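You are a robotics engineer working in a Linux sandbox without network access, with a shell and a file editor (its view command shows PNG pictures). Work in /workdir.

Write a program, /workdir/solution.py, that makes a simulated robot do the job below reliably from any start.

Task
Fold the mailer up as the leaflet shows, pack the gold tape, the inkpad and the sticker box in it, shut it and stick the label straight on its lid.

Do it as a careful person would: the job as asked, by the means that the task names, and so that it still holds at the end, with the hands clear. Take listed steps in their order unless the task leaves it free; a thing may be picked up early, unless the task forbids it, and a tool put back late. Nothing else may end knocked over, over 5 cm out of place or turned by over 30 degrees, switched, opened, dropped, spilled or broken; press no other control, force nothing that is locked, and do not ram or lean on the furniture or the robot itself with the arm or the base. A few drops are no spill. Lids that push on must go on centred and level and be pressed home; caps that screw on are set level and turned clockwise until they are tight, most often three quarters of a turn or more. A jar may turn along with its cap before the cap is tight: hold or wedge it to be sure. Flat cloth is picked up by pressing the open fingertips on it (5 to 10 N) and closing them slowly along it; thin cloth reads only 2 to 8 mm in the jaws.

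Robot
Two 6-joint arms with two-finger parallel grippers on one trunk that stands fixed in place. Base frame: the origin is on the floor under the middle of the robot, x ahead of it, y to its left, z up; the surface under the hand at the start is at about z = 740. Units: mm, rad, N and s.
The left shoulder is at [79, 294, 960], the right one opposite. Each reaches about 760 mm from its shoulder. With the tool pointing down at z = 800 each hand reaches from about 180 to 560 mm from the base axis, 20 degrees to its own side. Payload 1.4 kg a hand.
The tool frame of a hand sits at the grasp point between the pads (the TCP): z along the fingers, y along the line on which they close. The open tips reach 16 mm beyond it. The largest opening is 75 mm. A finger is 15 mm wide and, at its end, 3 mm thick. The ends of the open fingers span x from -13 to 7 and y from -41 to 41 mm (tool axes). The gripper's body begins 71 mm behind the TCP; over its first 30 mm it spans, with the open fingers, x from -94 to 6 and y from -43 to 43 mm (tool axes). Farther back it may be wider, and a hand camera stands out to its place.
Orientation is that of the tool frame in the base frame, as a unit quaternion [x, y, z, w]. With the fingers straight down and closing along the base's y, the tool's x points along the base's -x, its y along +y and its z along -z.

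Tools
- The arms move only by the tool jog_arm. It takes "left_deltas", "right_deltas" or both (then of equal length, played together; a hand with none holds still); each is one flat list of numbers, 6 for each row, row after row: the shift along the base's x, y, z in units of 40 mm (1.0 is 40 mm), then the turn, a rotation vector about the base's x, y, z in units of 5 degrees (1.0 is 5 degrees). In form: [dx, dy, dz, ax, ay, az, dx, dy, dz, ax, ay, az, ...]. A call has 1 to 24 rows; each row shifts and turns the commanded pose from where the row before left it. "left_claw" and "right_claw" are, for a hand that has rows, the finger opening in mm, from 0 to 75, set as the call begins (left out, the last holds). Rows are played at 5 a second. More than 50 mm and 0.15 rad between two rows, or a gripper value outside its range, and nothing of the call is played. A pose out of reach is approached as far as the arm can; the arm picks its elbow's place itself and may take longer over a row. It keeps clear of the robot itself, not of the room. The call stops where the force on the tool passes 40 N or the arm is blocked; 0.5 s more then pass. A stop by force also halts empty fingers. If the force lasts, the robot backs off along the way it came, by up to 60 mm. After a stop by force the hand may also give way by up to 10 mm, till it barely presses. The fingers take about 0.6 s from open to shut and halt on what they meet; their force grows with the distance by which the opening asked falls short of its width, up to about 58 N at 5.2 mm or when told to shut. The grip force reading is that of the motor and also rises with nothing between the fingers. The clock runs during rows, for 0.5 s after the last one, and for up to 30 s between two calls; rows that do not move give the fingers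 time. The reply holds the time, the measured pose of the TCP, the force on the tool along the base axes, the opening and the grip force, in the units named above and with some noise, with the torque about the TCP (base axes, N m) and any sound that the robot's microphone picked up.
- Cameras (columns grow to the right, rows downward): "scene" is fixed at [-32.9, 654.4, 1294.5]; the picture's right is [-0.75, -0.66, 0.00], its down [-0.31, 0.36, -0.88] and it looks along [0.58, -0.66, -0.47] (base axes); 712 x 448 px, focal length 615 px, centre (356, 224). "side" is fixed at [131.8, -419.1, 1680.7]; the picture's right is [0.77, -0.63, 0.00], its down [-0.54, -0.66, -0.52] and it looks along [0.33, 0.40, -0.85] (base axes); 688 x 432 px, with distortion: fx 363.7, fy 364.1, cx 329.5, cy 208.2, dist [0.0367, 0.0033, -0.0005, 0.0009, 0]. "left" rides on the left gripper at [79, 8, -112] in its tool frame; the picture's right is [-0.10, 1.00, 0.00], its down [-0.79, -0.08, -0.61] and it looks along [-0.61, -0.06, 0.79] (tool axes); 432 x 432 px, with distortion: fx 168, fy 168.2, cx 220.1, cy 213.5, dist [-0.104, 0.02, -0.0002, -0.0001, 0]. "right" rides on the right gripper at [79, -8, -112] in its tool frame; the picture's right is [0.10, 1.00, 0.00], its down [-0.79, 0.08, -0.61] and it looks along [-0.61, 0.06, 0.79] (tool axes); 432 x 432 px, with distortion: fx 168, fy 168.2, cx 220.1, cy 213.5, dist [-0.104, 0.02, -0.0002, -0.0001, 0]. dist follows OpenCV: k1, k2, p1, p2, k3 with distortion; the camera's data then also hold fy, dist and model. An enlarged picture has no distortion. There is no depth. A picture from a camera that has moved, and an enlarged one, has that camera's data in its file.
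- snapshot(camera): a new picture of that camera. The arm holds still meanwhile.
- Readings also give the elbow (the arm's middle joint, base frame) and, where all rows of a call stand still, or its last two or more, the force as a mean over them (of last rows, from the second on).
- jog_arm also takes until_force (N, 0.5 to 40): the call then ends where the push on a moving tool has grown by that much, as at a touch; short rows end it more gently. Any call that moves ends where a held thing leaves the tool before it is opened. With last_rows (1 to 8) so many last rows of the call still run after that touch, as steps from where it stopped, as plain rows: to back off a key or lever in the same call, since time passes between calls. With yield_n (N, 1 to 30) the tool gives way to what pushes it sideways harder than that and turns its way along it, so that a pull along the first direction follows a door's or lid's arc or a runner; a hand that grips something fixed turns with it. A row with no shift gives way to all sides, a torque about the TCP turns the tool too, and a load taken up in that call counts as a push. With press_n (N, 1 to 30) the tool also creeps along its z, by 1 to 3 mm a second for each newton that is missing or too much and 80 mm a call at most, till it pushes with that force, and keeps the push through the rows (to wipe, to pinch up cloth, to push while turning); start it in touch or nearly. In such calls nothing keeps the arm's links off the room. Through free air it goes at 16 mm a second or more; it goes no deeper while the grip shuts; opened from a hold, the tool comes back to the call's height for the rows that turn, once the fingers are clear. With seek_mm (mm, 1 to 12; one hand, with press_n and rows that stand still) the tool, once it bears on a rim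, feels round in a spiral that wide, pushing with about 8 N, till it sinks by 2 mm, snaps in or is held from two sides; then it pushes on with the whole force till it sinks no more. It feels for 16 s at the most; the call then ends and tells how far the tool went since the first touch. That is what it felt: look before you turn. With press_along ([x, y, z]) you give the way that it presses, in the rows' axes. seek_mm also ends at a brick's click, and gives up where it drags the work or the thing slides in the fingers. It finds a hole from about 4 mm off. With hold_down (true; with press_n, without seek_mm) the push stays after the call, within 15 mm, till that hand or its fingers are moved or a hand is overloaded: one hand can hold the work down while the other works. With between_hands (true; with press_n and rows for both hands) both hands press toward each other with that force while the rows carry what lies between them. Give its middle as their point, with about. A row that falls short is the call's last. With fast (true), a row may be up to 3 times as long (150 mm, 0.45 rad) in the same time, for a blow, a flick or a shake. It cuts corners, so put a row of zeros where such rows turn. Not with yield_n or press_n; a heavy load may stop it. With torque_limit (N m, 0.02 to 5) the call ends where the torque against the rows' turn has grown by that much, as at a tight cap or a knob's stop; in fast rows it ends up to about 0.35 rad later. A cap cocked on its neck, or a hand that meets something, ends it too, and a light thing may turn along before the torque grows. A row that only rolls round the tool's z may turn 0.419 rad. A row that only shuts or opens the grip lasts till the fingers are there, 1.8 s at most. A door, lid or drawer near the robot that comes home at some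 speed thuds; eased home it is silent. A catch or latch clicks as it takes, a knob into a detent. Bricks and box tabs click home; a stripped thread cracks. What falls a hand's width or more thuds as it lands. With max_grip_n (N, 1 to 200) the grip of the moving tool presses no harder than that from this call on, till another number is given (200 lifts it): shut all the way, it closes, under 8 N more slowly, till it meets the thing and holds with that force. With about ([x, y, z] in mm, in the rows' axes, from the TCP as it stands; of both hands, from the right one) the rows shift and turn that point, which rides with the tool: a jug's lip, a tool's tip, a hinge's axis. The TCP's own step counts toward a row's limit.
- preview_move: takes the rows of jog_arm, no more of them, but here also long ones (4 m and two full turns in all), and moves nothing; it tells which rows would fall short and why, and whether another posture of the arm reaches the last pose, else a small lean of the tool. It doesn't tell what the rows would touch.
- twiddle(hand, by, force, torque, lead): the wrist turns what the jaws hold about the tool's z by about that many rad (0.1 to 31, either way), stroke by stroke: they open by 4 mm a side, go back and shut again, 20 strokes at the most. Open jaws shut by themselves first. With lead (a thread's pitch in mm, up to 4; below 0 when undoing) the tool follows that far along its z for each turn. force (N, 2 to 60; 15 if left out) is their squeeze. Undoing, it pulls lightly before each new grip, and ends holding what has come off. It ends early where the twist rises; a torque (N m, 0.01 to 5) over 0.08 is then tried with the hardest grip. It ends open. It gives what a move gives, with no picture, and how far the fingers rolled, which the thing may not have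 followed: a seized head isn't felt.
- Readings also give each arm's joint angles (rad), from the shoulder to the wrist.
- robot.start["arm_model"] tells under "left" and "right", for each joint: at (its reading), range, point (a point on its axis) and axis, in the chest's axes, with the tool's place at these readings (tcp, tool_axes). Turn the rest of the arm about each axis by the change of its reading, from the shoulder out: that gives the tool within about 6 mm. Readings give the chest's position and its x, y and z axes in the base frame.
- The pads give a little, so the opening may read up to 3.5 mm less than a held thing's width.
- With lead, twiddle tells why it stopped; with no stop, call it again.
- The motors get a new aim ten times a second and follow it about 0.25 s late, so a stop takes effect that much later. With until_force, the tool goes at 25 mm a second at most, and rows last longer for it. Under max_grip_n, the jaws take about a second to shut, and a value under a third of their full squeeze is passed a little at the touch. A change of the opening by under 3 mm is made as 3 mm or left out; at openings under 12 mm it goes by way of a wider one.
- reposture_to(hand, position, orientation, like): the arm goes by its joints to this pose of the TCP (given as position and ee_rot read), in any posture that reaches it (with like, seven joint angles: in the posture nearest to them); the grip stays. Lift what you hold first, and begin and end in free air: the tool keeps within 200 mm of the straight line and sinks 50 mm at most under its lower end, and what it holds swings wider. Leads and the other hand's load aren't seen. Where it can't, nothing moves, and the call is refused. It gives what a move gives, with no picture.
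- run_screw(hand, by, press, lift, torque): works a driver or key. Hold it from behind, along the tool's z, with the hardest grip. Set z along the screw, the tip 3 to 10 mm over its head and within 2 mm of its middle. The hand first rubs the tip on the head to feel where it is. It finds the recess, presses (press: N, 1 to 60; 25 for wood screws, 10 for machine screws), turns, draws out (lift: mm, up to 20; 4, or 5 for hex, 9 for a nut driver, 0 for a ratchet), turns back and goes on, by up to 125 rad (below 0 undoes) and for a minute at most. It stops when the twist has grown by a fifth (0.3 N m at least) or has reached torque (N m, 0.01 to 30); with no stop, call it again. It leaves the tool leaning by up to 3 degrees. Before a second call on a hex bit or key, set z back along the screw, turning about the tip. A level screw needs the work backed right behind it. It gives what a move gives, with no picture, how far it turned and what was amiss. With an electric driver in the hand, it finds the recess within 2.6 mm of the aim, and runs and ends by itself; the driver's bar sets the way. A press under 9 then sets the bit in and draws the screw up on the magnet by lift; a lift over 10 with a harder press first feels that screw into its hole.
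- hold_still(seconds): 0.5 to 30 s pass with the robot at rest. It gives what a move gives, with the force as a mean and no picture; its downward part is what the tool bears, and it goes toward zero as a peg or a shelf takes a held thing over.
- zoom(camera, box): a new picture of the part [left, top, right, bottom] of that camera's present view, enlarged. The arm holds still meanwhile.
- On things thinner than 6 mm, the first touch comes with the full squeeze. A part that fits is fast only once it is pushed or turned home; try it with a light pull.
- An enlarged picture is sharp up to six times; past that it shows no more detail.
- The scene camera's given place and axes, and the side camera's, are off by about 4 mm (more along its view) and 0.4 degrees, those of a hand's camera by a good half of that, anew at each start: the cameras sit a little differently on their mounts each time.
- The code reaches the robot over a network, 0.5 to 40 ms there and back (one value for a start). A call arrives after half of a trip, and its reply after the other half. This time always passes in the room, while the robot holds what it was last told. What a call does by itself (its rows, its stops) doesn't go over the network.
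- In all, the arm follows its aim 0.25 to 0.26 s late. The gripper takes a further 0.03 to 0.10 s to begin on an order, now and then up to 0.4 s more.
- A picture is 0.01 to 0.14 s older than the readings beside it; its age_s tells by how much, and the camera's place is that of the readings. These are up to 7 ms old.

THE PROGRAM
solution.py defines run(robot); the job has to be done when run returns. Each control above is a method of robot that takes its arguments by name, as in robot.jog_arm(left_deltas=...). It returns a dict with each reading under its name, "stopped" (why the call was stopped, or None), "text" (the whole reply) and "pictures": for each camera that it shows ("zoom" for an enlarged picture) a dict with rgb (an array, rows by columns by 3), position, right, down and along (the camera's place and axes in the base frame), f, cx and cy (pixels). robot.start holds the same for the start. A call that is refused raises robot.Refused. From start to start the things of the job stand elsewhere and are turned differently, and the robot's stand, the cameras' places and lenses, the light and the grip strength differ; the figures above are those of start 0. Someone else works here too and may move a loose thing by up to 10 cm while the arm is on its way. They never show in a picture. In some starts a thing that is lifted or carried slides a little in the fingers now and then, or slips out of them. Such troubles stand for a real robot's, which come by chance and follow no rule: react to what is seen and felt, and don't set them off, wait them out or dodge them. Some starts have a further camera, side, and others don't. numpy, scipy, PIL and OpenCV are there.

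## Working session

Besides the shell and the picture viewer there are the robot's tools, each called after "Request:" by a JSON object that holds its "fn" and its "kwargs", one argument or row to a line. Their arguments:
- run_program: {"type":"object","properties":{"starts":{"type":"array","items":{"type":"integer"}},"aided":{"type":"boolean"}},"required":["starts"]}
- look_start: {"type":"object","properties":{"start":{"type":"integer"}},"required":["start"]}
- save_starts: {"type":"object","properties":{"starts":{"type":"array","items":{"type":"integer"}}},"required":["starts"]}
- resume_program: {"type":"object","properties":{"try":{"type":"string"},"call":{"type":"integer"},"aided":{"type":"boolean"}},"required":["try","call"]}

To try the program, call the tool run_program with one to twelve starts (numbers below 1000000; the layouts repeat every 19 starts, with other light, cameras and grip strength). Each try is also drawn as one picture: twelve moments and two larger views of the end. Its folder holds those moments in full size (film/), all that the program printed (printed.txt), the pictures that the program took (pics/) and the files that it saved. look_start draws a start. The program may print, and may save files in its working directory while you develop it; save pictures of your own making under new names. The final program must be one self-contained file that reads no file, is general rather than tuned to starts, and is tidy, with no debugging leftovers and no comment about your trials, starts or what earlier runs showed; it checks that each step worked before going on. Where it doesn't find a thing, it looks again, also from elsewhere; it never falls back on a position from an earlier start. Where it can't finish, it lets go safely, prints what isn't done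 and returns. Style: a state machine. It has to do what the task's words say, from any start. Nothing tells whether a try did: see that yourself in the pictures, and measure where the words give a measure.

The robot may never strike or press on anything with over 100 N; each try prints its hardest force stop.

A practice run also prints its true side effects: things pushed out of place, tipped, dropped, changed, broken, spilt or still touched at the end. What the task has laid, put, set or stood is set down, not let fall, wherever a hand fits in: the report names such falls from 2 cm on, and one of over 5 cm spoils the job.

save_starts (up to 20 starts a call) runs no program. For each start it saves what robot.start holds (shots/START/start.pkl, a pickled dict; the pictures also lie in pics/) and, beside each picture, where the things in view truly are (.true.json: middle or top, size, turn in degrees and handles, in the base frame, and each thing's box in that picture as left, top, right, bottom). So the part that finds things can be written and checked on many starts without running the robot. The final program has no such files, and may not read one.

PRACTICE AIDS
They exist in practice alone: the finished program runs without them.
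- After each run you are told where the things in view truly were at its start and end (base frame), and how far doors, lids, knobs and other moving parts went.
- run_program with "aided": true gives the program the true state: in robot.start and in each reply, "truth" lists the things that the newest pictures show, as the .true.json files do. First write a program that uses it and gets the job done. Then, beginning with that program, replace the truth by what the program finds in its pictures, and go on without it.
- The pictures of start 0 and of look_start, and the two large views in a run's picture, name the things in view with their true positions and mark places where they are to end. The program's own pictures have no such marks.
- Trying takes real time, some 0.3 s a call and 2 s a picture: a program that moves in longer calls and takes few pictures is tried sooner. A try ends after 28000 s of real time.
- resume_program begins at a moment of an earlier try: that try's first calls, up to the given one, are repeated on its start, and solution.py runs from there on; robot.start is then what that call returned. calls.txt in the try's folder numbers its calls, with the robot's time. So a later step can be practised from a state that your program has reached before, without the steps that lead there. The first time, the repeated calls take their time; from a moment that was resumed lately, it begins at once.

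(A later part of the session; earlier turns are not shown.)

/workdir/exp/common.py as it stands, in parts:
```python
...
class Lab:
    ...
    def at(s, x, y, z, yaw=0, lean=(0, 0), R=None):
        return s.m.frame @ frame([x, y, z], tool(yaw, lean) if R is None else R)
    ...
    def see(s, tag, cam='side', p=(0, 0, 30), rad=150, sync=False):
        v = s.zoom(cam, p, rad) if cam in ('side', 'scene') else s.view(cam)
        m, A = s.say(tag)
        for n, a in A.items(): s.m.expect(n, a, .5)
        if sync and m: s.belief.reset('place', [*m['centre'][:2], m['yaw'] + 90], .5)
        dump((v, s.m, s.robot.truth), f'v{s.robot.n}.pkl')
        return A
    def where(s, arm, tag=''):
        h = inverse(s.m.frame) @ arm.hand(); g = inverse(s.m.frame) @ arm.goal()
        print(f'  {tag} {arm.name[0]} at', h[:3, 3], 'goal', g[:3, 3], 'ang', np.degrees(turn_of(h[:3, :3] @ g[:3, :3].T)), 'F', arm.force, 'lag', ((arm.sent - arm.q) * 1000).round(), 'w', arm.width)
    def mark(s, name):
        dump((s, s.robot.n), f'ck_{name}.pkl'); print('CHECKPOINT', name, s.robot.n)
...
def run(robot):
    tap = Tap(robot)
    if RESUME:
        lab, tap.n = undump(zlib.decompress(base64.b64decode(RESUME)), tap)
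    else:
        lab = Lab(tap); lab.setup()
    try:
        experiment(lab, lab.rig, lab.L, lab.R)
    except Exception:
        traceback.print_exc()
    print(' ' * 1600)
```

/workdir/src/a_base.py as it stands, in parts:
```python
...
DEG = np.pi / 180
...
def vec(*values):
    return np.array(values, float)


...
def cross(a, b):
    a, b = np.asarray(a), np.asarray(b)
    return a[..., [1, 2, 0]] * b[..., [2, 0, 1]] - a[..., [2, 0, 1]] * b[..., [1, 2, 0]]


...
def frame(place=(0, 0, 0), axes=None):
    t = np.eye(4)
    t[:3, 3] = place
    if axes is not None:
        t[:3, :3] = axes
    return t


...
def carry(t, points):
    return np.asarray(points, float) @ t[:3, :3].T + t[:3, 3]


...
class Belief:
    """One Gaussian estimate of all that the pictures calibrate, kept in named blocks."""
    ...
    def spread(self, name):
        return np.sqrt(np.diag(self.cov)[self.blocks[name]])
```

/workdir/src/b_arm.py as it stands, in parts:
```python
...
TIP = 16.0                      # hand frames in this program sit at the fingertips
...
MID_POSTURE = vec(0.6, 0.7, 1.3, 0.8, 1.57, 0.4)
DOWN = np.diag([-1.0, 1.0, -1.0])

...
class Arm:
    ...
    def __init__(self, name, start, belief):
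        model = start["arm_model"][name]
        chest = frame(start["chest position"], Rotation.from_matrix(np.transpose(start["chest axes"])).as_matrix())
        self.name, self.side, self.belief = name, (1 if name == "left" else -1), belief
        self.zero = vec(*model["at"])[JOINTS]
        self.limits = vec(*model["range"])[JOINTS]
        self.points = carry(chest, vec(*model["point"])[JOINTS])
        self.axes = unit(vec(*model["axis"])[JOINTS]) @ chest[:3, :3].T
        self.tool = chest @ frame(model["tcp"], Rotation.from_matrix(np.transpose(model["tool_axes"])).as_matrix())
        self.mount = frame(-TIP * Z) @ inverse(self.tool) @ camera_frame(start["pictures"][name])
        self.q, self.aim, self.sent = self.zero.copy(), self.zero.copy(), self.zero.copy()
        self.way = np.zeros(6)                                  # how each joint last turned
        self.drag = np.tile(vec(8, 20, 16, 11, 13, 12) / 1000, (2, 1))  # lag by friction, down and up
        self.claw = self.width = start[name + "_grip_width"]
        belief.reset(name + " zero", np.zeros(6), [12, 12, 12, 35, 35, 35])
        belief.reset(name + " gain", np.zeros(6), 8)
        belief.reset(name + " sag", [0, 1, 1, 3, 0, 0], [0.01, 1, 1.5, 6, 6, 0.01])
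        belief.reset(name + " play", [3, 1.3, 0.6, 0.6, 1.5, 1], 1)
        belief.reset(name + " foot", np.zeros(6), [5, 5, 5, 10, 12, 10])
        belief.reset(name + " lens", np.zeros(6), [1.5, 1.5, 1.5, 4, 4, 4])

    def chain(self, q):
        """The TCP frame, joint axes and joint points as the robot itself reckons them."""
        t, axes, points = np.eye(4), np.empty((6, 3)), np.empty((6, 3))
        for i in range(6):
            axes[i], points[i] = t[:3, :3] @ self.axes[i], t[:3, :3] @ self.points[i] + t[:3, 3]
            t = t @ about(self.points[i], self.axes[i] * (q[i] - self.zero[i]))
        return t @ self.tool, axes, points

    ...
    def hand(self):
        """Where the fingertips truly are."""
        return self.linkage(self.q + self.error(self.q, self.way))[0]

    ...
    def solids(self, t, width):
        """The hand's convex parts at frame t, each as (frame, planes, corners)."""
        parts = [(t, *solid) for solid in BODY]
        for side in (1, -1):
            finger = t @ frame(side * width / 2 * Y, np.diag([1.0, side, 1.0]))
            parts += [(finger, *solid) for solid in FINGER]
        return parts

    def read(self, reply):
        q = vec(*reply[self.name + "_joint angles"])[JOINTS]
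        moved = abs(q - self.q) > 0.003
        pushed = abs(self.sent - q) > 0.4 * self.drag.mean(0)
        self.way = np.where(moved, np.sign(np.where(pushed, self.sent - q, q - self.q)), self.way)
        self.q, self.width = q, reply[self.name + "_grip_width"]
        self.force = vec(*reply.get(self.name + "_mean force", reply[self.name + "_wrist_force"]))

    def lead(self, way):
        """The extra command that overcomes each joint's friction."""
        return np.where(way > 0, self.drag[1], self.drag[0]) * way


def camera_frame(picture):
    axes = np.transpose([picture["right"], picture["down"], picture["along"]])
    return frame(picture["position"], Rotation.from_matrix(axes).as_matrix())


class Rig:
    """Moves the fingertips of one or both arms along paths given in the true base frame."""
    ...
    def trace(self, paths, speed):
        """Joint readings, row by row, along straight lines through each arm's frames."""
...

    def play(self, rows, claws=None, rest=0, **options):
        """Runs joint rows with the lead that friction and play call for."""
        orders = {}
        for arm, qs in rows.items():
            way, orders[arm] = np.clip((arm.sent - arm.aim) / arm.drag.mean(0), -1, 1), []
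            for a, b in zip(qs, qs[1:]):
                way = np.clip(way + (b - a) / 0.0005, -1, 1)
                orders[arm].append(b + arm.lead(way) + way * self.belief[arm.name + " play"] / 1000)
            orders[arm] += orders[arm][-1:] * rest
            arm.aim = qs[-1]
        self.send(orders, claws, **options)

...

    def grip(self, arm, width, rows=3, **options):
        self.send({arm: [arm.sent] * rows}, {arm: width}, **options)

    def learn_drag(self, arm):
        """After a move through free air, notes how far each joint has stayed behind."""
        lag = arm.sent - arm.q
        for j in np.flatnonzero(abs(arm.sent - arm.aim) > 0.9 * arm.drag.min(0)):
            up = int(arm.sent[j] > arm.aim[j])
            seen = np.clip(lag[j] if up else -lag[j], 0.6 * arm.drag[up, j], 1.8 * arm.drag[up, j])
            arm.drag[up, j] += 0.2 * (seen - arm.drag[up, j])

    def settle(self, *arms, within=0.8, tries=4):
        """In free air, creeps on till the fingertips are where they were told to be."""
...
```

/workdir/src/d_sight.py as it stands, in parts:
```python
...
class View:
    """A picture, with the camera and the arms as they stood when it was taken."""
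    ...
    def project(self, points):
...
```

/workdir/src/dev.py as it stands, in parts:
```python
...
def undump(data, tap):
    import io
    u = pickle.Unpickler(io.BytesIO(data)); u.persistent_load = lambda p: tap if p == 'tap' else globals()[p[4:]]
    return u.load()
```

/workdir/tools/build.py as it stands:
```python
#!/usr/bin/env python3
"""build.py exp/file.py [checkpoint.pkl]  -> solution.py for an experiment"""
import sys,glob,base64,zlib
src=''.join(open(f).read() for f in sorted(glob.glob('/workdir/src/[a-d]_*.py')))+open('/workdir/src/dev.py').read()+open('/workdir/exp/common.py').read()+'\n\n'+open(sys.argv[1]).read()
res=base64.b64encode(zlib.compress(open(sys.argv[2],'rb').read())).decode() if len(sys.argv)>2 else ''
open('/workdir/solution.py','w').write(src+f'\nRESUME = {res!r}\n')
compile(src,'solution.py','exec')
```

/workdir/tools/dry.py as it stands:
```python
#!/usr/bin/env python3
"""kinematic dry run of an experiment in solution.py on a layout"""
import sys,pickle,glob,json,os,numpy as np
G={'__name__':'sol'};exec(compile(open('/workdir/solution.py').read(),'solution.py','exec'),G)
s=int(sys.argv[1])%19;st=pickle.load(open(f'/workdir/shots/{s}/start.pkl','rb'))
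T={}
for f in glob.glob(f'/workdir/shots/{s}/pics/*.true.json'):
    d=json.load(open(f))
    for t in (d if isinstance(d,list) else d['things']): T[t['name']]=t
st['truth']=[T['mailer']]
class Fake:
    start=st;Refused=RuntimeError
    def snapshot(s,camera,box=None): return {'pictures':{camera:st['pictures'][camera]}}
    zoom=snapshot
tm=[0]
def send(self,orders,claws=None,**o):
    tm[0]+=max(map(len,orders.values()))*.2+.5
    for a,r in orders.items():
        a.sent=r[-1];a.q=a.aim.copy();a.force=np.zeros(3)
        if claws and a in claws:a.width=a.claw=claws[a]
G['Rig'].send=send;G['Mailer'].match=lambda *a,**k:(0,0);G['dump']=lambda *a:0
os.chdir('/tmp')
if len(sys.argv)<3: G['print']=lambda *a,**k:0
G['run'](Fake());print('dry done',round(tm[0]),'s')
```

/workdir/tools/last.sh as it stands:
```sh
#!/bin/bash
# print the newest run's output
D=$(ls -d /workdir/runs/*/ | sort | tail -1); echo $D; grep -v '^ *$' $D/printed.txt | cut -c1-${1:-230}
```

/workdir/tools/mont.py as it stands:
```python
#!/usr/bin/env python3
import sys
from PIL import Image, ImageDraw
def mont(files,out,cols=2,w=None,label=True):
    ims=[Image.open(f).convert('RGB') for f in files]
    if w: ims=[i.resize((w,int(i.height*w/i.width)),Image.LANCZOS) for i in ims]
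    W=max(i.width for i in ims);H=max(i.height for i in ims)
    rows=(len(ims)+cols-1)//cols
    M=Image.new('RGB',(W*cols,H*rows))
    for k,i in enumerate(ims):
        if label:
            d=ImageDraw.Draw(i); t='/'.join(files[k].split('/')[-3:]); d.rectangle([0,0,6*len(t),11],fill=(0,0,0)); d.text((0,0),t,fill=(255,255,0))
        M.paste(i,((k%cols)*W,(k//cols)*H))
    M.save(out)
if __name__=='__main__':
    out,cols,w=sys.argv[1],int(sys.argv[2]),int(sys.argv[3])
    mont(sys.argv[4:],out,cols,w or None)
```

Request:
{"fn": "run_program", "kwargs": {
  "starts": [3],
  "aided": true
}}

```text
start 3: the program ran to its end; ended at 53 s after 47 calls; force stops 0; side effects: swap box is still touched; picture: runs/007_start3/film.png
truly, at the start (base frame, mm): mailer middle [411.0, 23.0, 753.0], turned -89.0 degrees; gold tape middle [512.0, 368.0, 760.0], turned -58.0 degrees; mailer inside top [415.0, 23.0, 755.0], turned -89.0 degrees; inkpad middle [635.0, 299.0, 760.0], turned -61.0 degrees; sticker box middle [556.0, 181.0, 760.0], turned 89.0 degrees; label middle [520.0, -266.0, 827.0], turned -89.0 degrees; mailer right front ear middle [337.0, -88.0, 753.0], turned to -0.0 degrees (shut 90.0, open 0.0); mailer front wall middle [334.0, 21.0, 753.0], turned to 0.0 degrees (shut 90.0, open 0.0); mailer right outer wall middle [413.0, -94.0, 753.0], turned to 0.0 degrees (shut 90.0, open 0.0); mailer right wall top middle [413.0, -123.0, 753.0], turned to -0.0 degrees (shut 90.0, open 0.0); mailer right inner wall middle [414.0, -151.0, 753.0], turned to -0.0 degrees (shut 90.0, open 0.0); mailer left front ear middle [334.0, 131.0, 753.0], turned to -0.0 degrees (shut 90.0, open 0.0); mailer right back ear middle [488.0, -86.0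, 753.0], turned to 0.0 degrees (shut 90.0, open 0.0); mailer back wall middle [488.0, 24.0, 753.0], turned to -0.0 degrees (shut 90.0, open 0.0); blue project board middle [484.0, 24.0, 746.0], turned -89.0 degrees; mailer left outer wall middle [409.0, 139.0, 753.0], turned to 0.0 degrees (shut 90.0, open 0.0)
truly, at the end (base frame, mm): mailer middle [419.0, 25.0, 753.0], turned -93.0 degrees; gold tape middle [512.0, 368.0, 760.0], turned -58.0 degrees; mailer inside top [423.0, 25.0, 755.0], turned -93.0 degrees; inkpad middle [635.0, 299.0, 760.0], turned -61.0 degrees; sticker box middle [556.0, 181.0, 760.0], turned 89.0 degrees; label middle [520.0, -266.0, 827.0], turned -89.0 degrees; mailer right outer wall middle [413.0, -91.0, 753.0], turned to 0.0 degrees (shut 90.0, open 0.0); mailer front wall middle [342.0, 30.0, 753.0], turned to 0.0 degrees (shut 90.0, open 0.0); mailer left front ear middle [349.0, 139.0, 753.0], turned to 0.0 degrees (shut 90.0, open 0.0); mailer right back ear middle [489.0, -88.0, 753.0], turned to 0.0 degrees (shut 90.0, open 0.0); mailer right wall top middle [411.0, -120.0, 754.0], turned to -0.0 degrees (shut 90.0, open 0.0); blue project board middle [484.0, 24.0, 746.0], turned -89.0 degrees; mailer back wall middle [496.0, 21.0, 753.0], turned to -0.0 degrees (shut 90.0, open 0.0); mailer right front ear middle [338.0, -80.0, 753.0], turned to 0.0 degrees (shut 90.0, open 0.0); mailer right inner wall middle [410.0, -148.0, 754.0], turned to -0.0 degrees (shut 90.0, open 0.0); mailer left outer wall middle [425.0, 142.0, 753.0], turned to 0.0 degrees (shut 90.0, open 0.0)
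truly, parts that move: mailer right front ear turns from 90 (shut) to 0 (open) degrees: -0 at the start, -0 to -0 on the way, 0 at the end; mailer front wall turns from 90 (shut) to 0 (open) degrees: 0 at the start, 0 to 0 on the way, 0 at the end; mailer right outer wall turns from 90 (shut) to 0 (open) degrees: 0 at the start, 0 to 0 on the way, 0 at the end; mailer right wall top turns from 90 (shut) to 0 (open) degrees: -0 at the start, -0 to -0 on the way, -0 at the end; mailer right inner wall turns from 90 (shut) to 0 (open) degrees: -0 at the start, -0 to -0 on the way, -0 at the end; mailer left front ear turns from 90 (shut) to 0 (open) degrees: -0 at the start, -0 to -0 on the way, 0 at the end; mailer right back ear turns from 90 (shut) to 0 (open) degrees: 0 at the start, 0 to 0 on the way, 0 at the end; mailer back wall turns from 90 (shut) to 0 (open) degrees: -0 at the start, -0 to -0 on the way, -0 at the end
2.5] goal [-94.  50.  -1.] ang [ 0.6  0.6 -0.7] F [-5.9  2.2  7. ] lag [-20.  36. -19. -41. -10. -15.] w 0.0
   l at [-98.5  52.1   3.5] goal [-93.9  50.    7.5] ang [ 0.7  1.1 -0.3] F [-1.7  0.3 -1.3] lag [-11. -30. -19.   1.  -3. -13.] w 0.0
#42 a10: ([419.0, 25.0, 753.0], -3.0, 0) front=0 back=0 LFE=0 LO=0 RFE=0 RBE=0 RO=0 RT=-0 RI=-0
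   l at [-92.9  47.9  12.9] goal [-91.9  50.   14.7] ang [-0.3  0.5 -0.1] F [-0.5 -0.3 -1.8] lag [ -8. -26. -14.  14.  -5. -14.] w 0.0
#44 a20: ([419.0, 25.0, 753.0], -3.0, 0) front=0 back=-0 LFE=0 LO=0 RFE=0 RBE=0 RO=0 RT=-0 RI=-0
   l at [-85.4  49.6  25.1] goal [-84.4  50.   27.6] ang [-0.1  0.3  0. ] F [-0.  -0.3 -2. ] lag [ -8. -28. -18.  16.  -9. -15.] w 0.0
#46 a40: ([419.0, 25.0, 753.0], -3.0, 0) front=0 back=-0 LFE=0 LO=0 RFE=0 RBE=0 RO=0 RT=-0 RI=-0
#47 z: ([419.0, 25.0, 753.0], -3.0, 0) front=0 back=-0 LFE=0 LO=0 RFE=0 RBE=0 RO=0 RT=-0 RI=-0
```

```bash
cd /workdir; tools/last.sh
```

```text
/workdir/runs/007_start3/
#0 start: ([411.0, 23.0, 753.0], 1.0, 0) front=0 back=-0 LFE=-0 LO=0 RFE=-0 RBE=0 RO=0 RT=-0 RI=-0
left (256, 260) [0.9 9.3 4. ] [411.   23.    1.1]
right (287, 292) [2.  3.7 4.8] [411.   23.    1.1]
left (290, 303) [ 0.1 -1.8  1. ] [411.   23.    1.2]
right (290, 304) [ 0.8 -1.5 -0.7] [411.   23.    1.2]
left (311, 316) [-3.1  1.1 -3.1] [411.   23.    1.1]
right (301, 309) [-1.2  0.2 -0.6] [411.   23.    1.2]
left (285, 296) [ 1.1  0.7 -0.4] [411.   23.    1.2]
right (285, 298) [-0.4 -0.2 -1. ] [411.   23.    1.2]
CHECKPOINT cal 12
   r at [  5.9 -55.8  14. ] goal [ 10. -55.  15.] ang [-0.1  0.6  0.2] F [ 0.2 -0.1  0.8] lag [  7.  22.   6. -16.  14.  14.] w 0.0
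   r at [  9.6 -55.1  14.1] goal [ 10. -55.  15.] ang [-0.1 -0.1 -0. ] F [-2.5 -1.   0.7] lag [ -9.  22. -31.  17. -18. -13.] w 0.0
   r at [  7.7 -56.2   7.7] goal [ 10. -55.   8.] ang [-0.2  0.3  0.3] F [-0.5  0.3  1.2] lag [ -7.  21.  15. -21. -15.  -4.] w 0.0
   r at [  7.9 -55.9   5.5] goal [ 10. -55.   5.] ang [-0.1  0.3  0.3] F [-0.4  0.1  1.4] lag [ -7.  21.  16. -22. -13.  -4.] w 0.0
   r at [  8.1 -55.8   4.3] goal [ 10. -55.   3.] ang [-0.1  0.3  0.3] F [-0.2  0.1  1.4] lag [ -7.  23.  16. -23. -13.  -5.] w 0.0
   r at [  7.9 -55.8   3.5] goal [ 10. -55.   1.] ang [-0.1  0.3  0.3] F [-0.2 -0.4  2.4] lag [ -7.  26.  17. -27. -10.  -5.] w 0.0
   r at [  8.1 -55.9   3.2] goal [ 10. -55.  -1.] ang [0.2 0.4 0.2] F [-0.8 -0.2  3. ] lag [ -5.  28.  17. -30.  -5.  -5.] w 0.0
   r at [  7.3 -56.2   2.6] goal [ 10. -55.  -4.] ang [0.6 0.8 0.2] F [-0.6 -1.1  4.4] lag [ -2.  33.  15. -36.   4.  -5.] w 0.0
   r at [  7.2 -55.4   3.1] goal [ 10. -55.  -8.] ang [1.2 0.9 0.2] F [-1.1 -1.3  5.4] lag [ -0.  40.  16. -43.  13.  -5.] w 0.0
   r at [  6.6 -54.5   2.6] goal [ 10. -55. -12.] ang [1.9 1.3 0.3] F [-1.6 -2.4  6.3] lag [  2.  45.  16. -49.  27.  -5.] w 0.0
CHECKPOINT held 26
   l at [-111.1   50.4    8.6] goal [-112.   50.    8.] ang [ 0.2 -0.4  0.1] F [-0.6  1.  -0.6] lag [ -7. -28. -13.  10.  11.  10.] w 0.0
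   l at [-113.    52.8    2.9] goal [-112.   50.    4.] ang [ 0.4 -0.   0.3] F [-0.3  0.   2.3] lag [ -8.  19.  10. -13.   8.   7.] w 0.0
   l at [-112.7   52.5    3. ] goal [-112.   50.    2.] ang [ 0.3 -0.1  0.3] F [-1.3  0.1  4.3] lag [ -8.  26.  11. -19.   7.   8.] w 0.0
   l at [-112.8   53.4    2.6] goal [-112.   50.    0.] ang [ 0.5 -0.2  0.3] F [-1.9  0.2  5.3] lag [ -8.  32.  10. -25.   5.   9.] w 0.0
   l at [-111.8   52.9    2.5] goal [-112.   50.   -2.] ang [ 0.4 -0.5  0.3] F [-2.3  0.2  6.3] lag [ -8.  36.  11. -27.   1.   9.] w 0.0
#36 down: ([411.0, 23.0, 753.0], 1.0, 0) front=0 back=0 LFE=-0 LO=0 RFE=0 RBE=0 RO=0 RT=-0 RI=-0
   l at [-109.    53.1    2.6] goal [-106.   50.   -1.] ang [ 1.3  0.  -0.4] F [-4.1  1.8  5.6] lag [-17.  30. -16. -19. -26. -13.] w 0.0
   l at [-105.7   51.8    2.9] goal [-102.   50.   -1.] ang [ 1.   0.3 -0.4] F [-5.   1.7  6.8] lag [-17.  32. -14. -48. -19. -15.] w 0.0
   l at [-102.8   51.8    2.7] goal [-98.  50.  -1.] ang [ 0.9  0.4 -0.6] F [-4.9  1.5  7.2] lag [-19.  36. -20. -42. -17. -14.] w 0.0
   l at [-99.6  50.3   2.5] goal [-94.  50.  -1.] ang [ 0.6  0.6 -0.7] F [-5.9  2.2  7. ] lag [-20.  36. -19. -41. -10. -15.] w 0.0
   l at [-98.5  52.1   3.5] goal [-93.9  50.    7.5] ang [ 0.7  1.1 -0.3] F [-1.7  0.3 -1.3] lag [-11. -30. -19.   1.  -3. -13.] w 0.0
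#42 a10: ([419.0, 25.0, 753.0], -3.0, 0) front=0 back=0 LFE=0 LO=0 RFE=0 RBE=0 RO=0 RT=-0 RI=-0
   l at [-92.9  47.9  12.9] goal [-91.9  50.   14.7] ang [-0.3  0.5 -0.1] F [-0.5 -0.3 -1.8] lag [ -8. -26. -14.  14.  -5. -14.] w 0.0
#44 a20: ([419.0, 25.0, 753.0], -3.0, 0) front=0 back=-0 LFE=0 LO=0 RFE=0 RBE=0 RO=0 RT=-0 RI=-0
   l at [-85.4  49.6  25.1] goal [-84.4  50.   27.6] ang [-0.1  0.3  0. ] F [-0.  -0.3 -2. ] lag [ -8. -28. -18.  16.  -9. -15.] w 0.0
#46 a40: ([419.0, 25.0, 753.0], -3.0, 0) front=0 back=-0 LFE=0 LO=0 RFE=0 RBE=0 RO=0 RT=-0 RI=-0
#47 z: ([419.0, 25.0, 753.0], -3.0, 0) front=0 back=-0 LFE=0 LO=0 RFE=0 RBE=0 RO=0 RT=-0 RI=-0
```

```bash
cd /workdir; python3 - <<'EOF'
s=open('src/b_arm.py').read()
s=s.replace('''DOWN = np.diag''','''STIFFNESS = vec(80, 80, 80, 10, 10, 10)         # N m per rad
DOWN = np.diag''')
s=s.replace('''        self.claw = self.width = start''','''        self.lean = np.zeros(6)                                 # which way each command leads
        self.push, self.force = np.zeros(3), np.zeros(3)
        self.claw = self.width = start''')
s=s.replace('''        return np.where(way > 0, self.drag[1], self.drag[0]) * way
''','''        return np.where(way > 0, self.drag[1], self.drag[0]) * way

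    def strain(self, q, push):
        """The extra command that makes the fingertips push with a force."""
        if not push.any():
            return np.zeros(6)
        t, axes, points = self.chain(q)
        return cross(axes, carry(t, TIP * Z) - points) @ push / 1000 / STIFFNESS
''')
a=s.index('    def play(');b=s.index('    def grip(')
s=s[:a]+'''    def play(self, rows, claws=None, rest=0, pushes=None, **options):
        """Runs joint rows with the lead that friction and play call for, easing into the given pushes."""
        orders = {}
        for arm, qs in rows.items():
            orders[arm], push = [], np.asarray((pushes or {}).get(arm, arm.push), float)
            for k in range(1, len(qs)):
                arm.lean = np.clip(arm.lean + (qs[k] - qs[k - 1]) / 0.0005, -1, 1)
                slack = arm.lean * self.belief[arm.name + " play"] / 1000
                strain = arm.strain(qs[k], arm.push + (push - arm.push) * k / (len(qs) - 1))
                orders[arm].append(qs[k] + arm.lead(arm.lean) + slack + strain)
            orders[arm] += orders[arm][-1:] * rest
            arm.aim, arm.push = qs[-1], push
        self.send(orders, claws, **options)

    def move(self, arm, *path, speed=120, claw=None, rest=0, push=None, **options):
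        self.play(self.trace({arm: path}, speed), None if claw is None else {arm: claw}, rest,
                  None if push is None else {arm: push}, **options)

    def move_both(self, paths, speed=120, claws=None, rest=0, pushes=None):
        self.play(self.trace(paths, speed), claws, rest, pushes)

    def press(self, arm, push, rows=3, rest=0):
        """Changes the push of fingertips that already touch something."""
        arm.lean = np.zeros(6)
        self.play({arm: [arm.aim] * (rows + 1)}, None, rest, {arm: push})

'''+s[b:]
s=s.replace('''        for j in np.flatnonzero(abs(arm.sent - arm.aim) > 0.9 * arm.drag.min(0)):
            up = int(arm.sent[j] > arm.aim[j])''','''        for j in np.flatnonzero(abs(arm.lean) == 1):
            up = int(arm.lean[j] > 0)''')
open('src/b_arm.py','w').write(s)
s=open('exp/common.py').read()
s=s.replace("    else:\n        lab = Lab(tap)","        for a in lab.rig.arms:\n            if not hasattr(a,'push'): a.push=np.zeros(3); a.lean=np.zeros(6)\n    else:\n        lab = Lab(tap)").replace("print(' ' * 1600)","print('.' * 1500)")
open('exp/common.py','w').write(s)
EOF
sed -i "s/grep -v '^ \*\$'/grep -v '^[ .]*\$'/" tools/last.sh
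cat > exp/e1.py <<'EOF'
def experiment(s, rig, L, R):
    rig.move(L, s.at(-120, 170, 100))
    hold = lambda z: s.at(20, -30, z, 0, (25, 0))
    hold = lambda z: s.at(5, -40, z, 90, (0, -30))
    rig.move(R, hold(60), hold(10), claw=70, rest=2); rig.move(R, hold(6)); rig.press(R, -16 * Z, rest=2); s.where(R)
    s.mark('held')
    f = lambda x, z: s.at(x, 30, z, 0, (-25, 0)) @ frame(6 * X)
    f = lambda x, z: s.at(x, 40, z, -90, (-25, 0))
    rig.move(L, f(-112, 50), f(-112, 8), rest=2); rig.settle(L); s.where(L)
    rig.move(L, f(-110, .5), speed=30, rest=2); s.where(L)
    rig.move(L, f(-104, .5), speed=30, rest=2); s.where(L)
    rig.press(L, 4 * X, rest=2); s.where(L)
    s.see('down', 'side')
    for a in (5, 15, 30, 50):
        rig.move(L, f(-51.5 - 52.5 * np.cos(a * DEG), 52 * np.sin(a * DEG)), speed=30, rest=2); s.where(L)
        s.see(f'a{a}', 'left')
    s.see('z', 'side'); s.see('z', 'scene')
EOF
tools/build.py exp/e1.py runs/007_start3/ck_cal.pkl; tools/dry.py 3
```

```text
dry done 25 s
```

Request:
{"fn": "resume_program", "kwargs": {
  "try": "runs/007_start3",
  "call": 12,
  "aided": true
}}

```text
start 3: the program ran to its end; ended at 40 s after 23 calls; force stops 0; side effects: swap box is still touched; picture: runs/008_start3/film.png
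truly, at the start (base frame, mm): mailer middle [411.0, 23.0, 753.0], turned -89.0 degrees; gold tape middle [512.0, 368.0, 760.0], turned -58.0 degrees; mailer inside top [415.0, 23.0, 755.0], turned -89.0 degrees; inkpad middle [635.0, 299.0, 760.0], turned -61.0 degrees; sticker box middle [556.0, 181.0, 760.0], turned 89.0 degrees; label middle [520.0, -266.0, 827.0], turned -89.0 degrees; mailer right front ear middle [337.0, -88.0, 753.0], turned to -0.0 degrees (shut 90.0, open 0.0); mailer front wall middle [334.0, 21.0, 753.0], turned to 0.0 degrees (shut 90.0, open 0.0); mailer right outer wall middle [413.0, -94.0, 753.0], turned to 0.0 degrees (shut 90.0, open 0.0); mailer right wall top middle [413.0, -123.0, 753.0], turned to -0.0 degrees (shut 90.0, open 0.0); mailer right inner wall middle [414.0, -151.0, 753.0], turned to -0.0 degrees (shut 90.0, open 0.0); mailer left front ear middle [334.0, 131.0, 753.0], turned to -0.0 degrees (shut 90.0, open 0.0); mailer right back ear middle [488.0, -86.0, 753.0], turned to 0.0 degrees (shut 90.0, open 0.0); mailer back wall middle [488.0, 24.0, 753.0], turned to -0.0 degrees (shut 90.0, open 0.0); blue project board middle [484.0, 24.0, 746.0], turned -89.0 degrees; mailer left outer wall middle [409.0, 139.0, 753.0], turned to 0.0 degrees (shut 90.0, open 0.0)
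truly, at the end (base frame, mm): mailer middle [411.0, 23.0, 753.0], turned -89.0 degrees; gold tape middle [512.0, 368.0, 760.0], turned -58.0 degrees; mailer inside top [415.0, 23.0, 755.0], turned -89.0 degrees; inkpad middle [635.0, 299.0, 760.0], turned -61.0 degrees; sticker box middle [556.0, 181.0, 760.0], turned 89.0 degrees; label middle [520.0, -266.0, 827.0], turned -89.0 degrees; mailer front wall middle [335.0, 21.0, 753.0], turned to 0.0 degrees (shut 90.0, open 0.0); mailer right outer wall middle [413.0, -94.0, 753.0], turned to 0.0 degrees (shut 90.0, open 0.0); blue project board middle [484.0, 24.0, 746.0], turned -89.0 degrees; mailer back wall middle [488.0, 24.0, 753.0], turned to 0.0 degrees (shut 90.0, open 0.0); mailer left front ear middle [334.0, 131.0, 753.0], turned to 0.0 degrees (shut 90.0, open 0.0); mailer right back ear middle [489.0, -86.0, 753.0], turned to 0.0 degrees (shut 90.0, open 0.0); mailer right wall top middle [413.0, -123.0, 753.0], turned to -0.0 degrees (shut 90.0, open 0.0); mailer right front ear middle [337.0, -88.0, 753.0], turned to 0.0 degrees (shut 90.0, open 0.0); mailer left outer wall middle [410.0, 139.0, 753.0], turned to 0.0 degrees (shut 90.0, open 0.0); mailer right inner wall middle [414.0, -151.0, 753.0], turned to -0.0 degrees (shut 90.0, open 0.0)
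truly, parts that move: mailer right front ear turns from 90 (shut) to 0 (open) degrees: -0 at the start, -0 to -0 on the way, 0 at the end; mailer front wall turns from 90 (shut) to 0 (open) degrees: 0 at the start, 0 to 0 on the way, 0 at the end; mailer right outer wall turns from 90 (shut) to 0 (open) degrees: 0 at the start, 0 to 0 on the way, 0 at the end; mailer right wall top turns from 90 (shut) to 0 (open) degrees: -0 at the start, -0 to -0 on the way, -0 at the end; mailer right inner wall turns from 90 (shut) to 0 (open) degrees: -0 at the start, -0 to -0 on the way, -0 at the end; mailer left front ear turns from 90 (shut) to 0 (open) degrees: -0 at the start, -0 to -0 on the way, 0 at the end; mailer right back ear turns from 90 (shut) to 0 (open) degrees: 0 at the start, 0 to 0 on the way, 0 at the end; mailer back wall turns from 90 (shut) to 0 (open) degrees: -0 at the start, -0 to -0 on the way, 0 at the end
 -24. -61.  43. -34.] w 0.0
#27 a5: ([411.0, 23.0, 753.0], 1.0, 0) front=-0 back=0 LFE=0 LO=0 RFE=0 RBE=0 RO=0 RT=-0 RI=-0
   l at [-90.5  34.5  18.4] goal [-102.2   40.    13.5] ang [-1.2 -1.6  0.4] F [-0.1  0.3 -1.4] lag [ -5. -25. -11. -12.  21. -16.] w 0.0
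#29 a15: ([411.0, 23.0, 753.0], 1.0, 0) front=0 back=0 LFE=0 LO=0 RFE=0 RBE=0 RO=0 RT=-0 RI=-0
   l at [-83.   29.8  30.5] goal [-97.  40.  26.] ang [-2.1 -2.4  0.3] F [-0.4 -0.  -1.8] lag [ -8. -30. -11.  11.  17. -15.] w 0.0
#31 a30: ([411.0, 23.0, 753.0], 1.0, 0) front=0 back=0 LFE=0 LO=0 RFE=0 RBE=0 RO=0 RT=-0 RI=-0
   l at [-70.5  32.3  44.9] goal [-85.2  40.   39.8] ang [-2.  -2.9  0.4] F [-0.4  0.1 -1.9] lag [ -7. -26. -21.  17.   8. -15.] w 0.0
#33 a50: ([411.0, 23.0, 753.0], 1.0, 0) front=0 back=0 LFE=0 LO=0 RFE=0 RBE=0 RO=0 RT=-0 RI=-0
#34 z: ([411.0, 23.0, 753.0], 1.0, 0) front=0 back=0 LFE=0 LO=0 RFE=0 RBE=0 RO=0 RT=-0 RI=-0
#35 z: ([411.0, 23.0, 753.0], 1.0, 0) front=0 back=0 LFE=0 LO=0 RFE=0 RBE=0 RO=0 RT=-0 RI=-0
............................................................................................................................................................................................................................................................................................................................................................................................................................................................................................................................................................................................................................................................................................................................................................................................................................................................................................................................................................................................................................................................................................................................................................................................................................................................................................................................................................................................................................................................................................................................................................
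```

```bash
cd /workdir; tools/last.sh; cat > tools/pics.sh <<'EOF'
#!/bin/bash
# pics.sh cols width [first] [count]: montage of the newest run's program pictures -> /tmp/m.png
D=${RUN:-$(ls -d /workdir/runs/*/ | sort | tail -1)}
/workdir/tools/mont.py /tmp/m.png $1 $2 $(ls $D/pics/*.png | grep -v /000_ | grep -E "${PAT:-.}" | tail -n +${3:-1} | head -${4:-100})
EOF
chmod +x tools/pics.sh; tools/pics.sh 4 400
```

```text
/workdir/runs/008_start3/
   r at [  2.6 -44.    3.7] goal [  5. -40.   6.] ang [-0.9  0.2 -0.2] F [-0.9 -0.6 13.7] lag [-3. 87. 40. 64. 54. -2.] w 70.4
CHECKPOINT held 16
   l at [-112.2   39.7    8.5] goal [-112.   40.    8.] ang [-0.1 -0.  -0.1] F [ 0.9 -2.5 -1. ] lag [ -2. -26.  11.  10. -12. -16.] w 0.0
   l at [-111.3   40.1    3.7] goal [-110.    40.     0.5] ang [ 0.   0.1 -0.4] F [-3.  -0.3  6.5] lag [-11.  34.  12. -23. -16. -10.] w 0.0
   l at [-109.3   41.4    4.5] goal [-104.    40.     0.5] ang [ 0.9  0.5 -0.2] F [-6.2  2.3  7.5] lag [-20.  33. -14. -51. -17. -23.] w 0.0
   l at [-109.    42.9    4.9] goal [-104.    40.     0.5] ang [1.1 0.4 0.1] F [-6.5 -0.2  4.5] lag [-21.   6.  -5. -87.  45. -27.] w 0.0
#25 down: ([411.0, 23.0, 753.0], 1.0, 0) front=-0 back=0 LFE=0 LO=0 RFE=0 RBE=0 RO=0 RT=-0 RI=-0
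   l at [-108.1   43.     5.3] goal [-103.8   40.     4.5] ang [ 1.2  0.5 -0.2] F [-7.   0.1  1.4] lag [-28. -25. -24. -61.  43. -34.] w 0.0
#27 a5: ([411.0, 23.0, 753.0], 1.0, 0) front=-0 back=0 LFE=0 LO=0 RFE=0 RBE=0 RO=0 RT=-0 RI=-0
   l at [-90.5  34.5  18.4] goal [-102.2   40.    13.5] ang [-1.2 -1.6  0.4] F [-0.1  0.3 -1.4] lag [ -5. -25. -11. -12.  21. -16.] w 0.0
#29 a15: ([411.0, 23.0, 753.0], 1.0, 0) front=0 back=0 LFE=0 LO=0 RFE=0 RBE=0 RO=0 RT=-0 RI=-0
   l at [-83.   29.8  30.5] goal [-97.  40.  26.] ang [-2.1 -2.4  0.3] F [-0.4 -0.  -1.8] lag [ -8. -30. -11.  11.  17. -15.] w 0.0
#31 a30: ([411.0, 23.0, 753.0], 1.0, 0) front=0 back=0 LFE=0 LO=0 RFE=0 RBE=0 RO=0 RT=-0 RI=-0
   l at [-70.5  32.3  44.9] goal [-85.2  40.   39.8] ang [-2.  -2.9  0.4] F [-0.4  0.1 -1.9] lag [ -7. -26. -21.  17.   8. -15.] w 0.0
#33 a50: ([411.0, 23.0, 753.0], 1.0, 0) front=0 back=0 LFE=0 LO=0 RFE=0 RBE=0 RO=0 RT=-0 RI=-0
#34 z: ([411.0, 23.0, 753.0], 1.0, 0) front=0 back=0 LFE=0 LO=0 RFE=0 RBE=0 RO=0 RT=-0 RI=-0
#35 z: ([411.0, 23.0, 753.0], 1.0, 0) front=0 back=0 LFE=0 LO=0 RFE=0 RBE=0 RO=0 RT=-0 RI=-0
```

View /tmp/m.png

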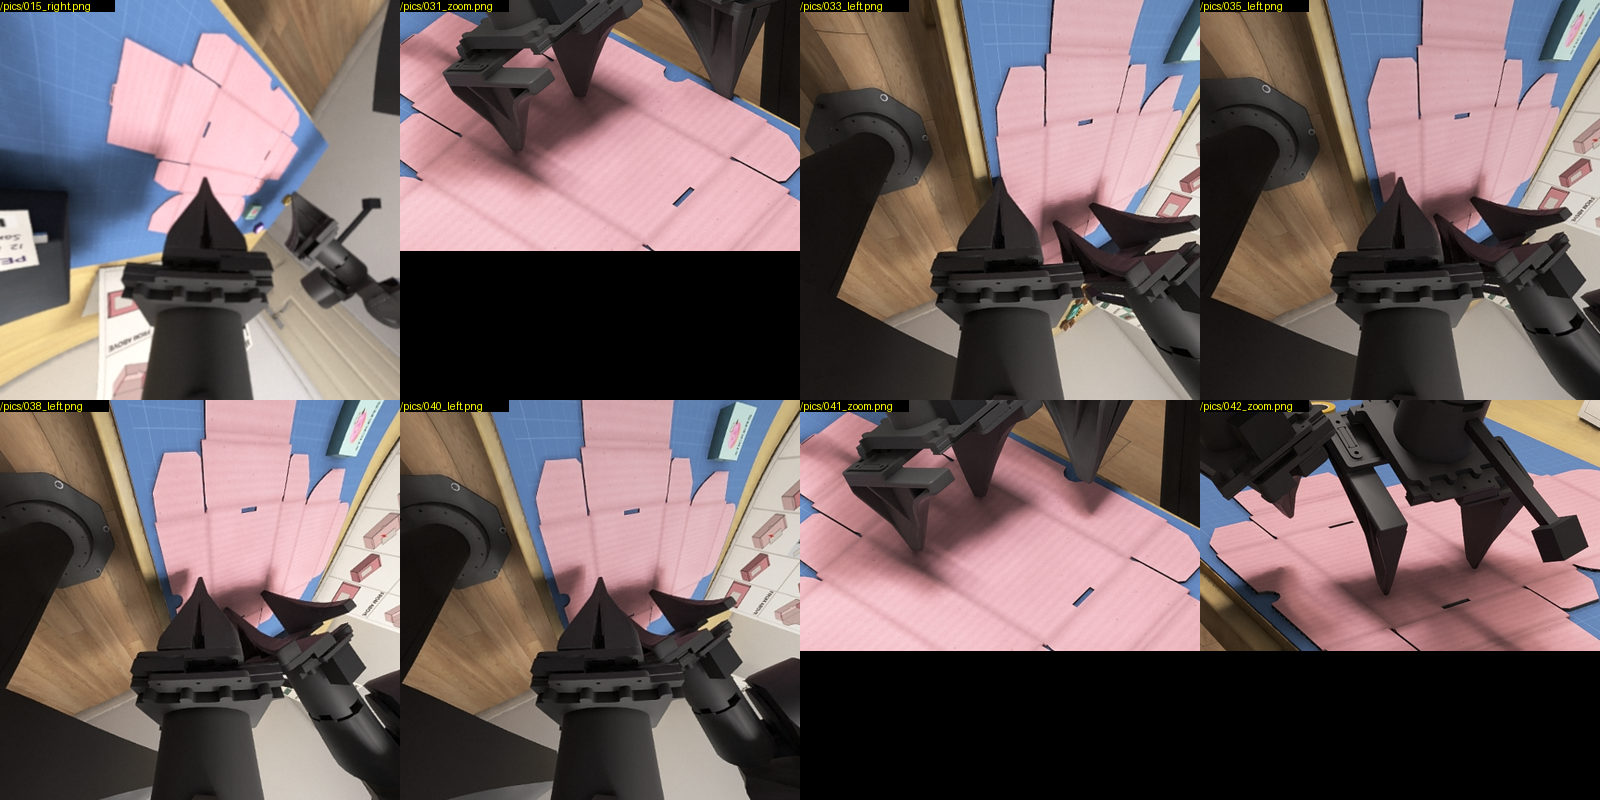

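```bash
cd /workdir; sed -i "s/print('.' \* 1500)/pass/" exp/common.py; cat > tools/env.py <<'EOF'
import glob,sys
_src=''.join(open(f).read() for f in sorted(glob.glob('/workdir/src/[a-z]_*.py')))+open('/workdir/src/dev.py').read()+open('/workdir/exp/common.py').read()
open('/tmp/envsrc.py','w').write(_src)
exec(compile(_src,'/tmp/envsrc.py','exec'),globals())
def load(f): return undump(open(f,'rb').read(),None)
def lastrun(): return sorted(glob.glob('/workdir/runs/*/'))[-1]
def tile(ims,cols,out='/tmp/m.png'):
    H=max(i.shape[0] for i in ims);W=max(i.shape[1] for i in ims);M=np.zeros((H*((len(ims)+cols-1)//cols),W*cols,3),'u1')
    for k,i in enumerate(ims):M[k//cols*H:k//cols*H+i.shape[0],k%cols*W:k%cols*W+i.shape[1]]=i
    cv2.imwrite(out,M)
EOF
cat > /tmp/t.py <<'EOF'
import sys;sys.path.insert(0,'/workdir/tools')
from env import *
def draw(v,box,S):
    im=v.rgb[box[1]:box[3],box[0]:box[2],::-1];im=cv2.resize((255*(im/255)**.7).astype('u1'),None,fx=S,fy=S,interpolation=cv2.INTER_CUBIC)
    a=v.arm;h=a.hand()
    for t,pl,c in a.solids(h,a.width)[4:]:
        u=(v.project(carry(t,c))+.5-box[:2])*S-.5
        cv2.polylines(im,[cv2.convexHull(u.astype('i4'))],True,(0,255,0),1)
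    return im
v,m,tr=load('runs/008_start3/v27.pkl');print(v.belief['left lens'],v.belief.spread('left lens'),v.belief['right lens'])
ims=[draw(v,[160,170,280,290],4)]
for s in (3,5):
  st=pickle.load(open(f'shots/{s}/start.pkl','rb'))
  class F: start=st
  rig=Rig(F,Belief())
  for c in ('left','right'): ims.append(draw(View(rig,c,st['pictures'][c]),[95,170,345,330],3))
tile(ims,2)
EOF
python3 /tmp/t.py
```

```text
[ 2.8  1.5  0.8  2.2  0.7 -2.1] [0.8 1.  1.  2.3 3.  3.4] [ 0.2 -0.3 -1.1 -2.   1.3  0.3]
```

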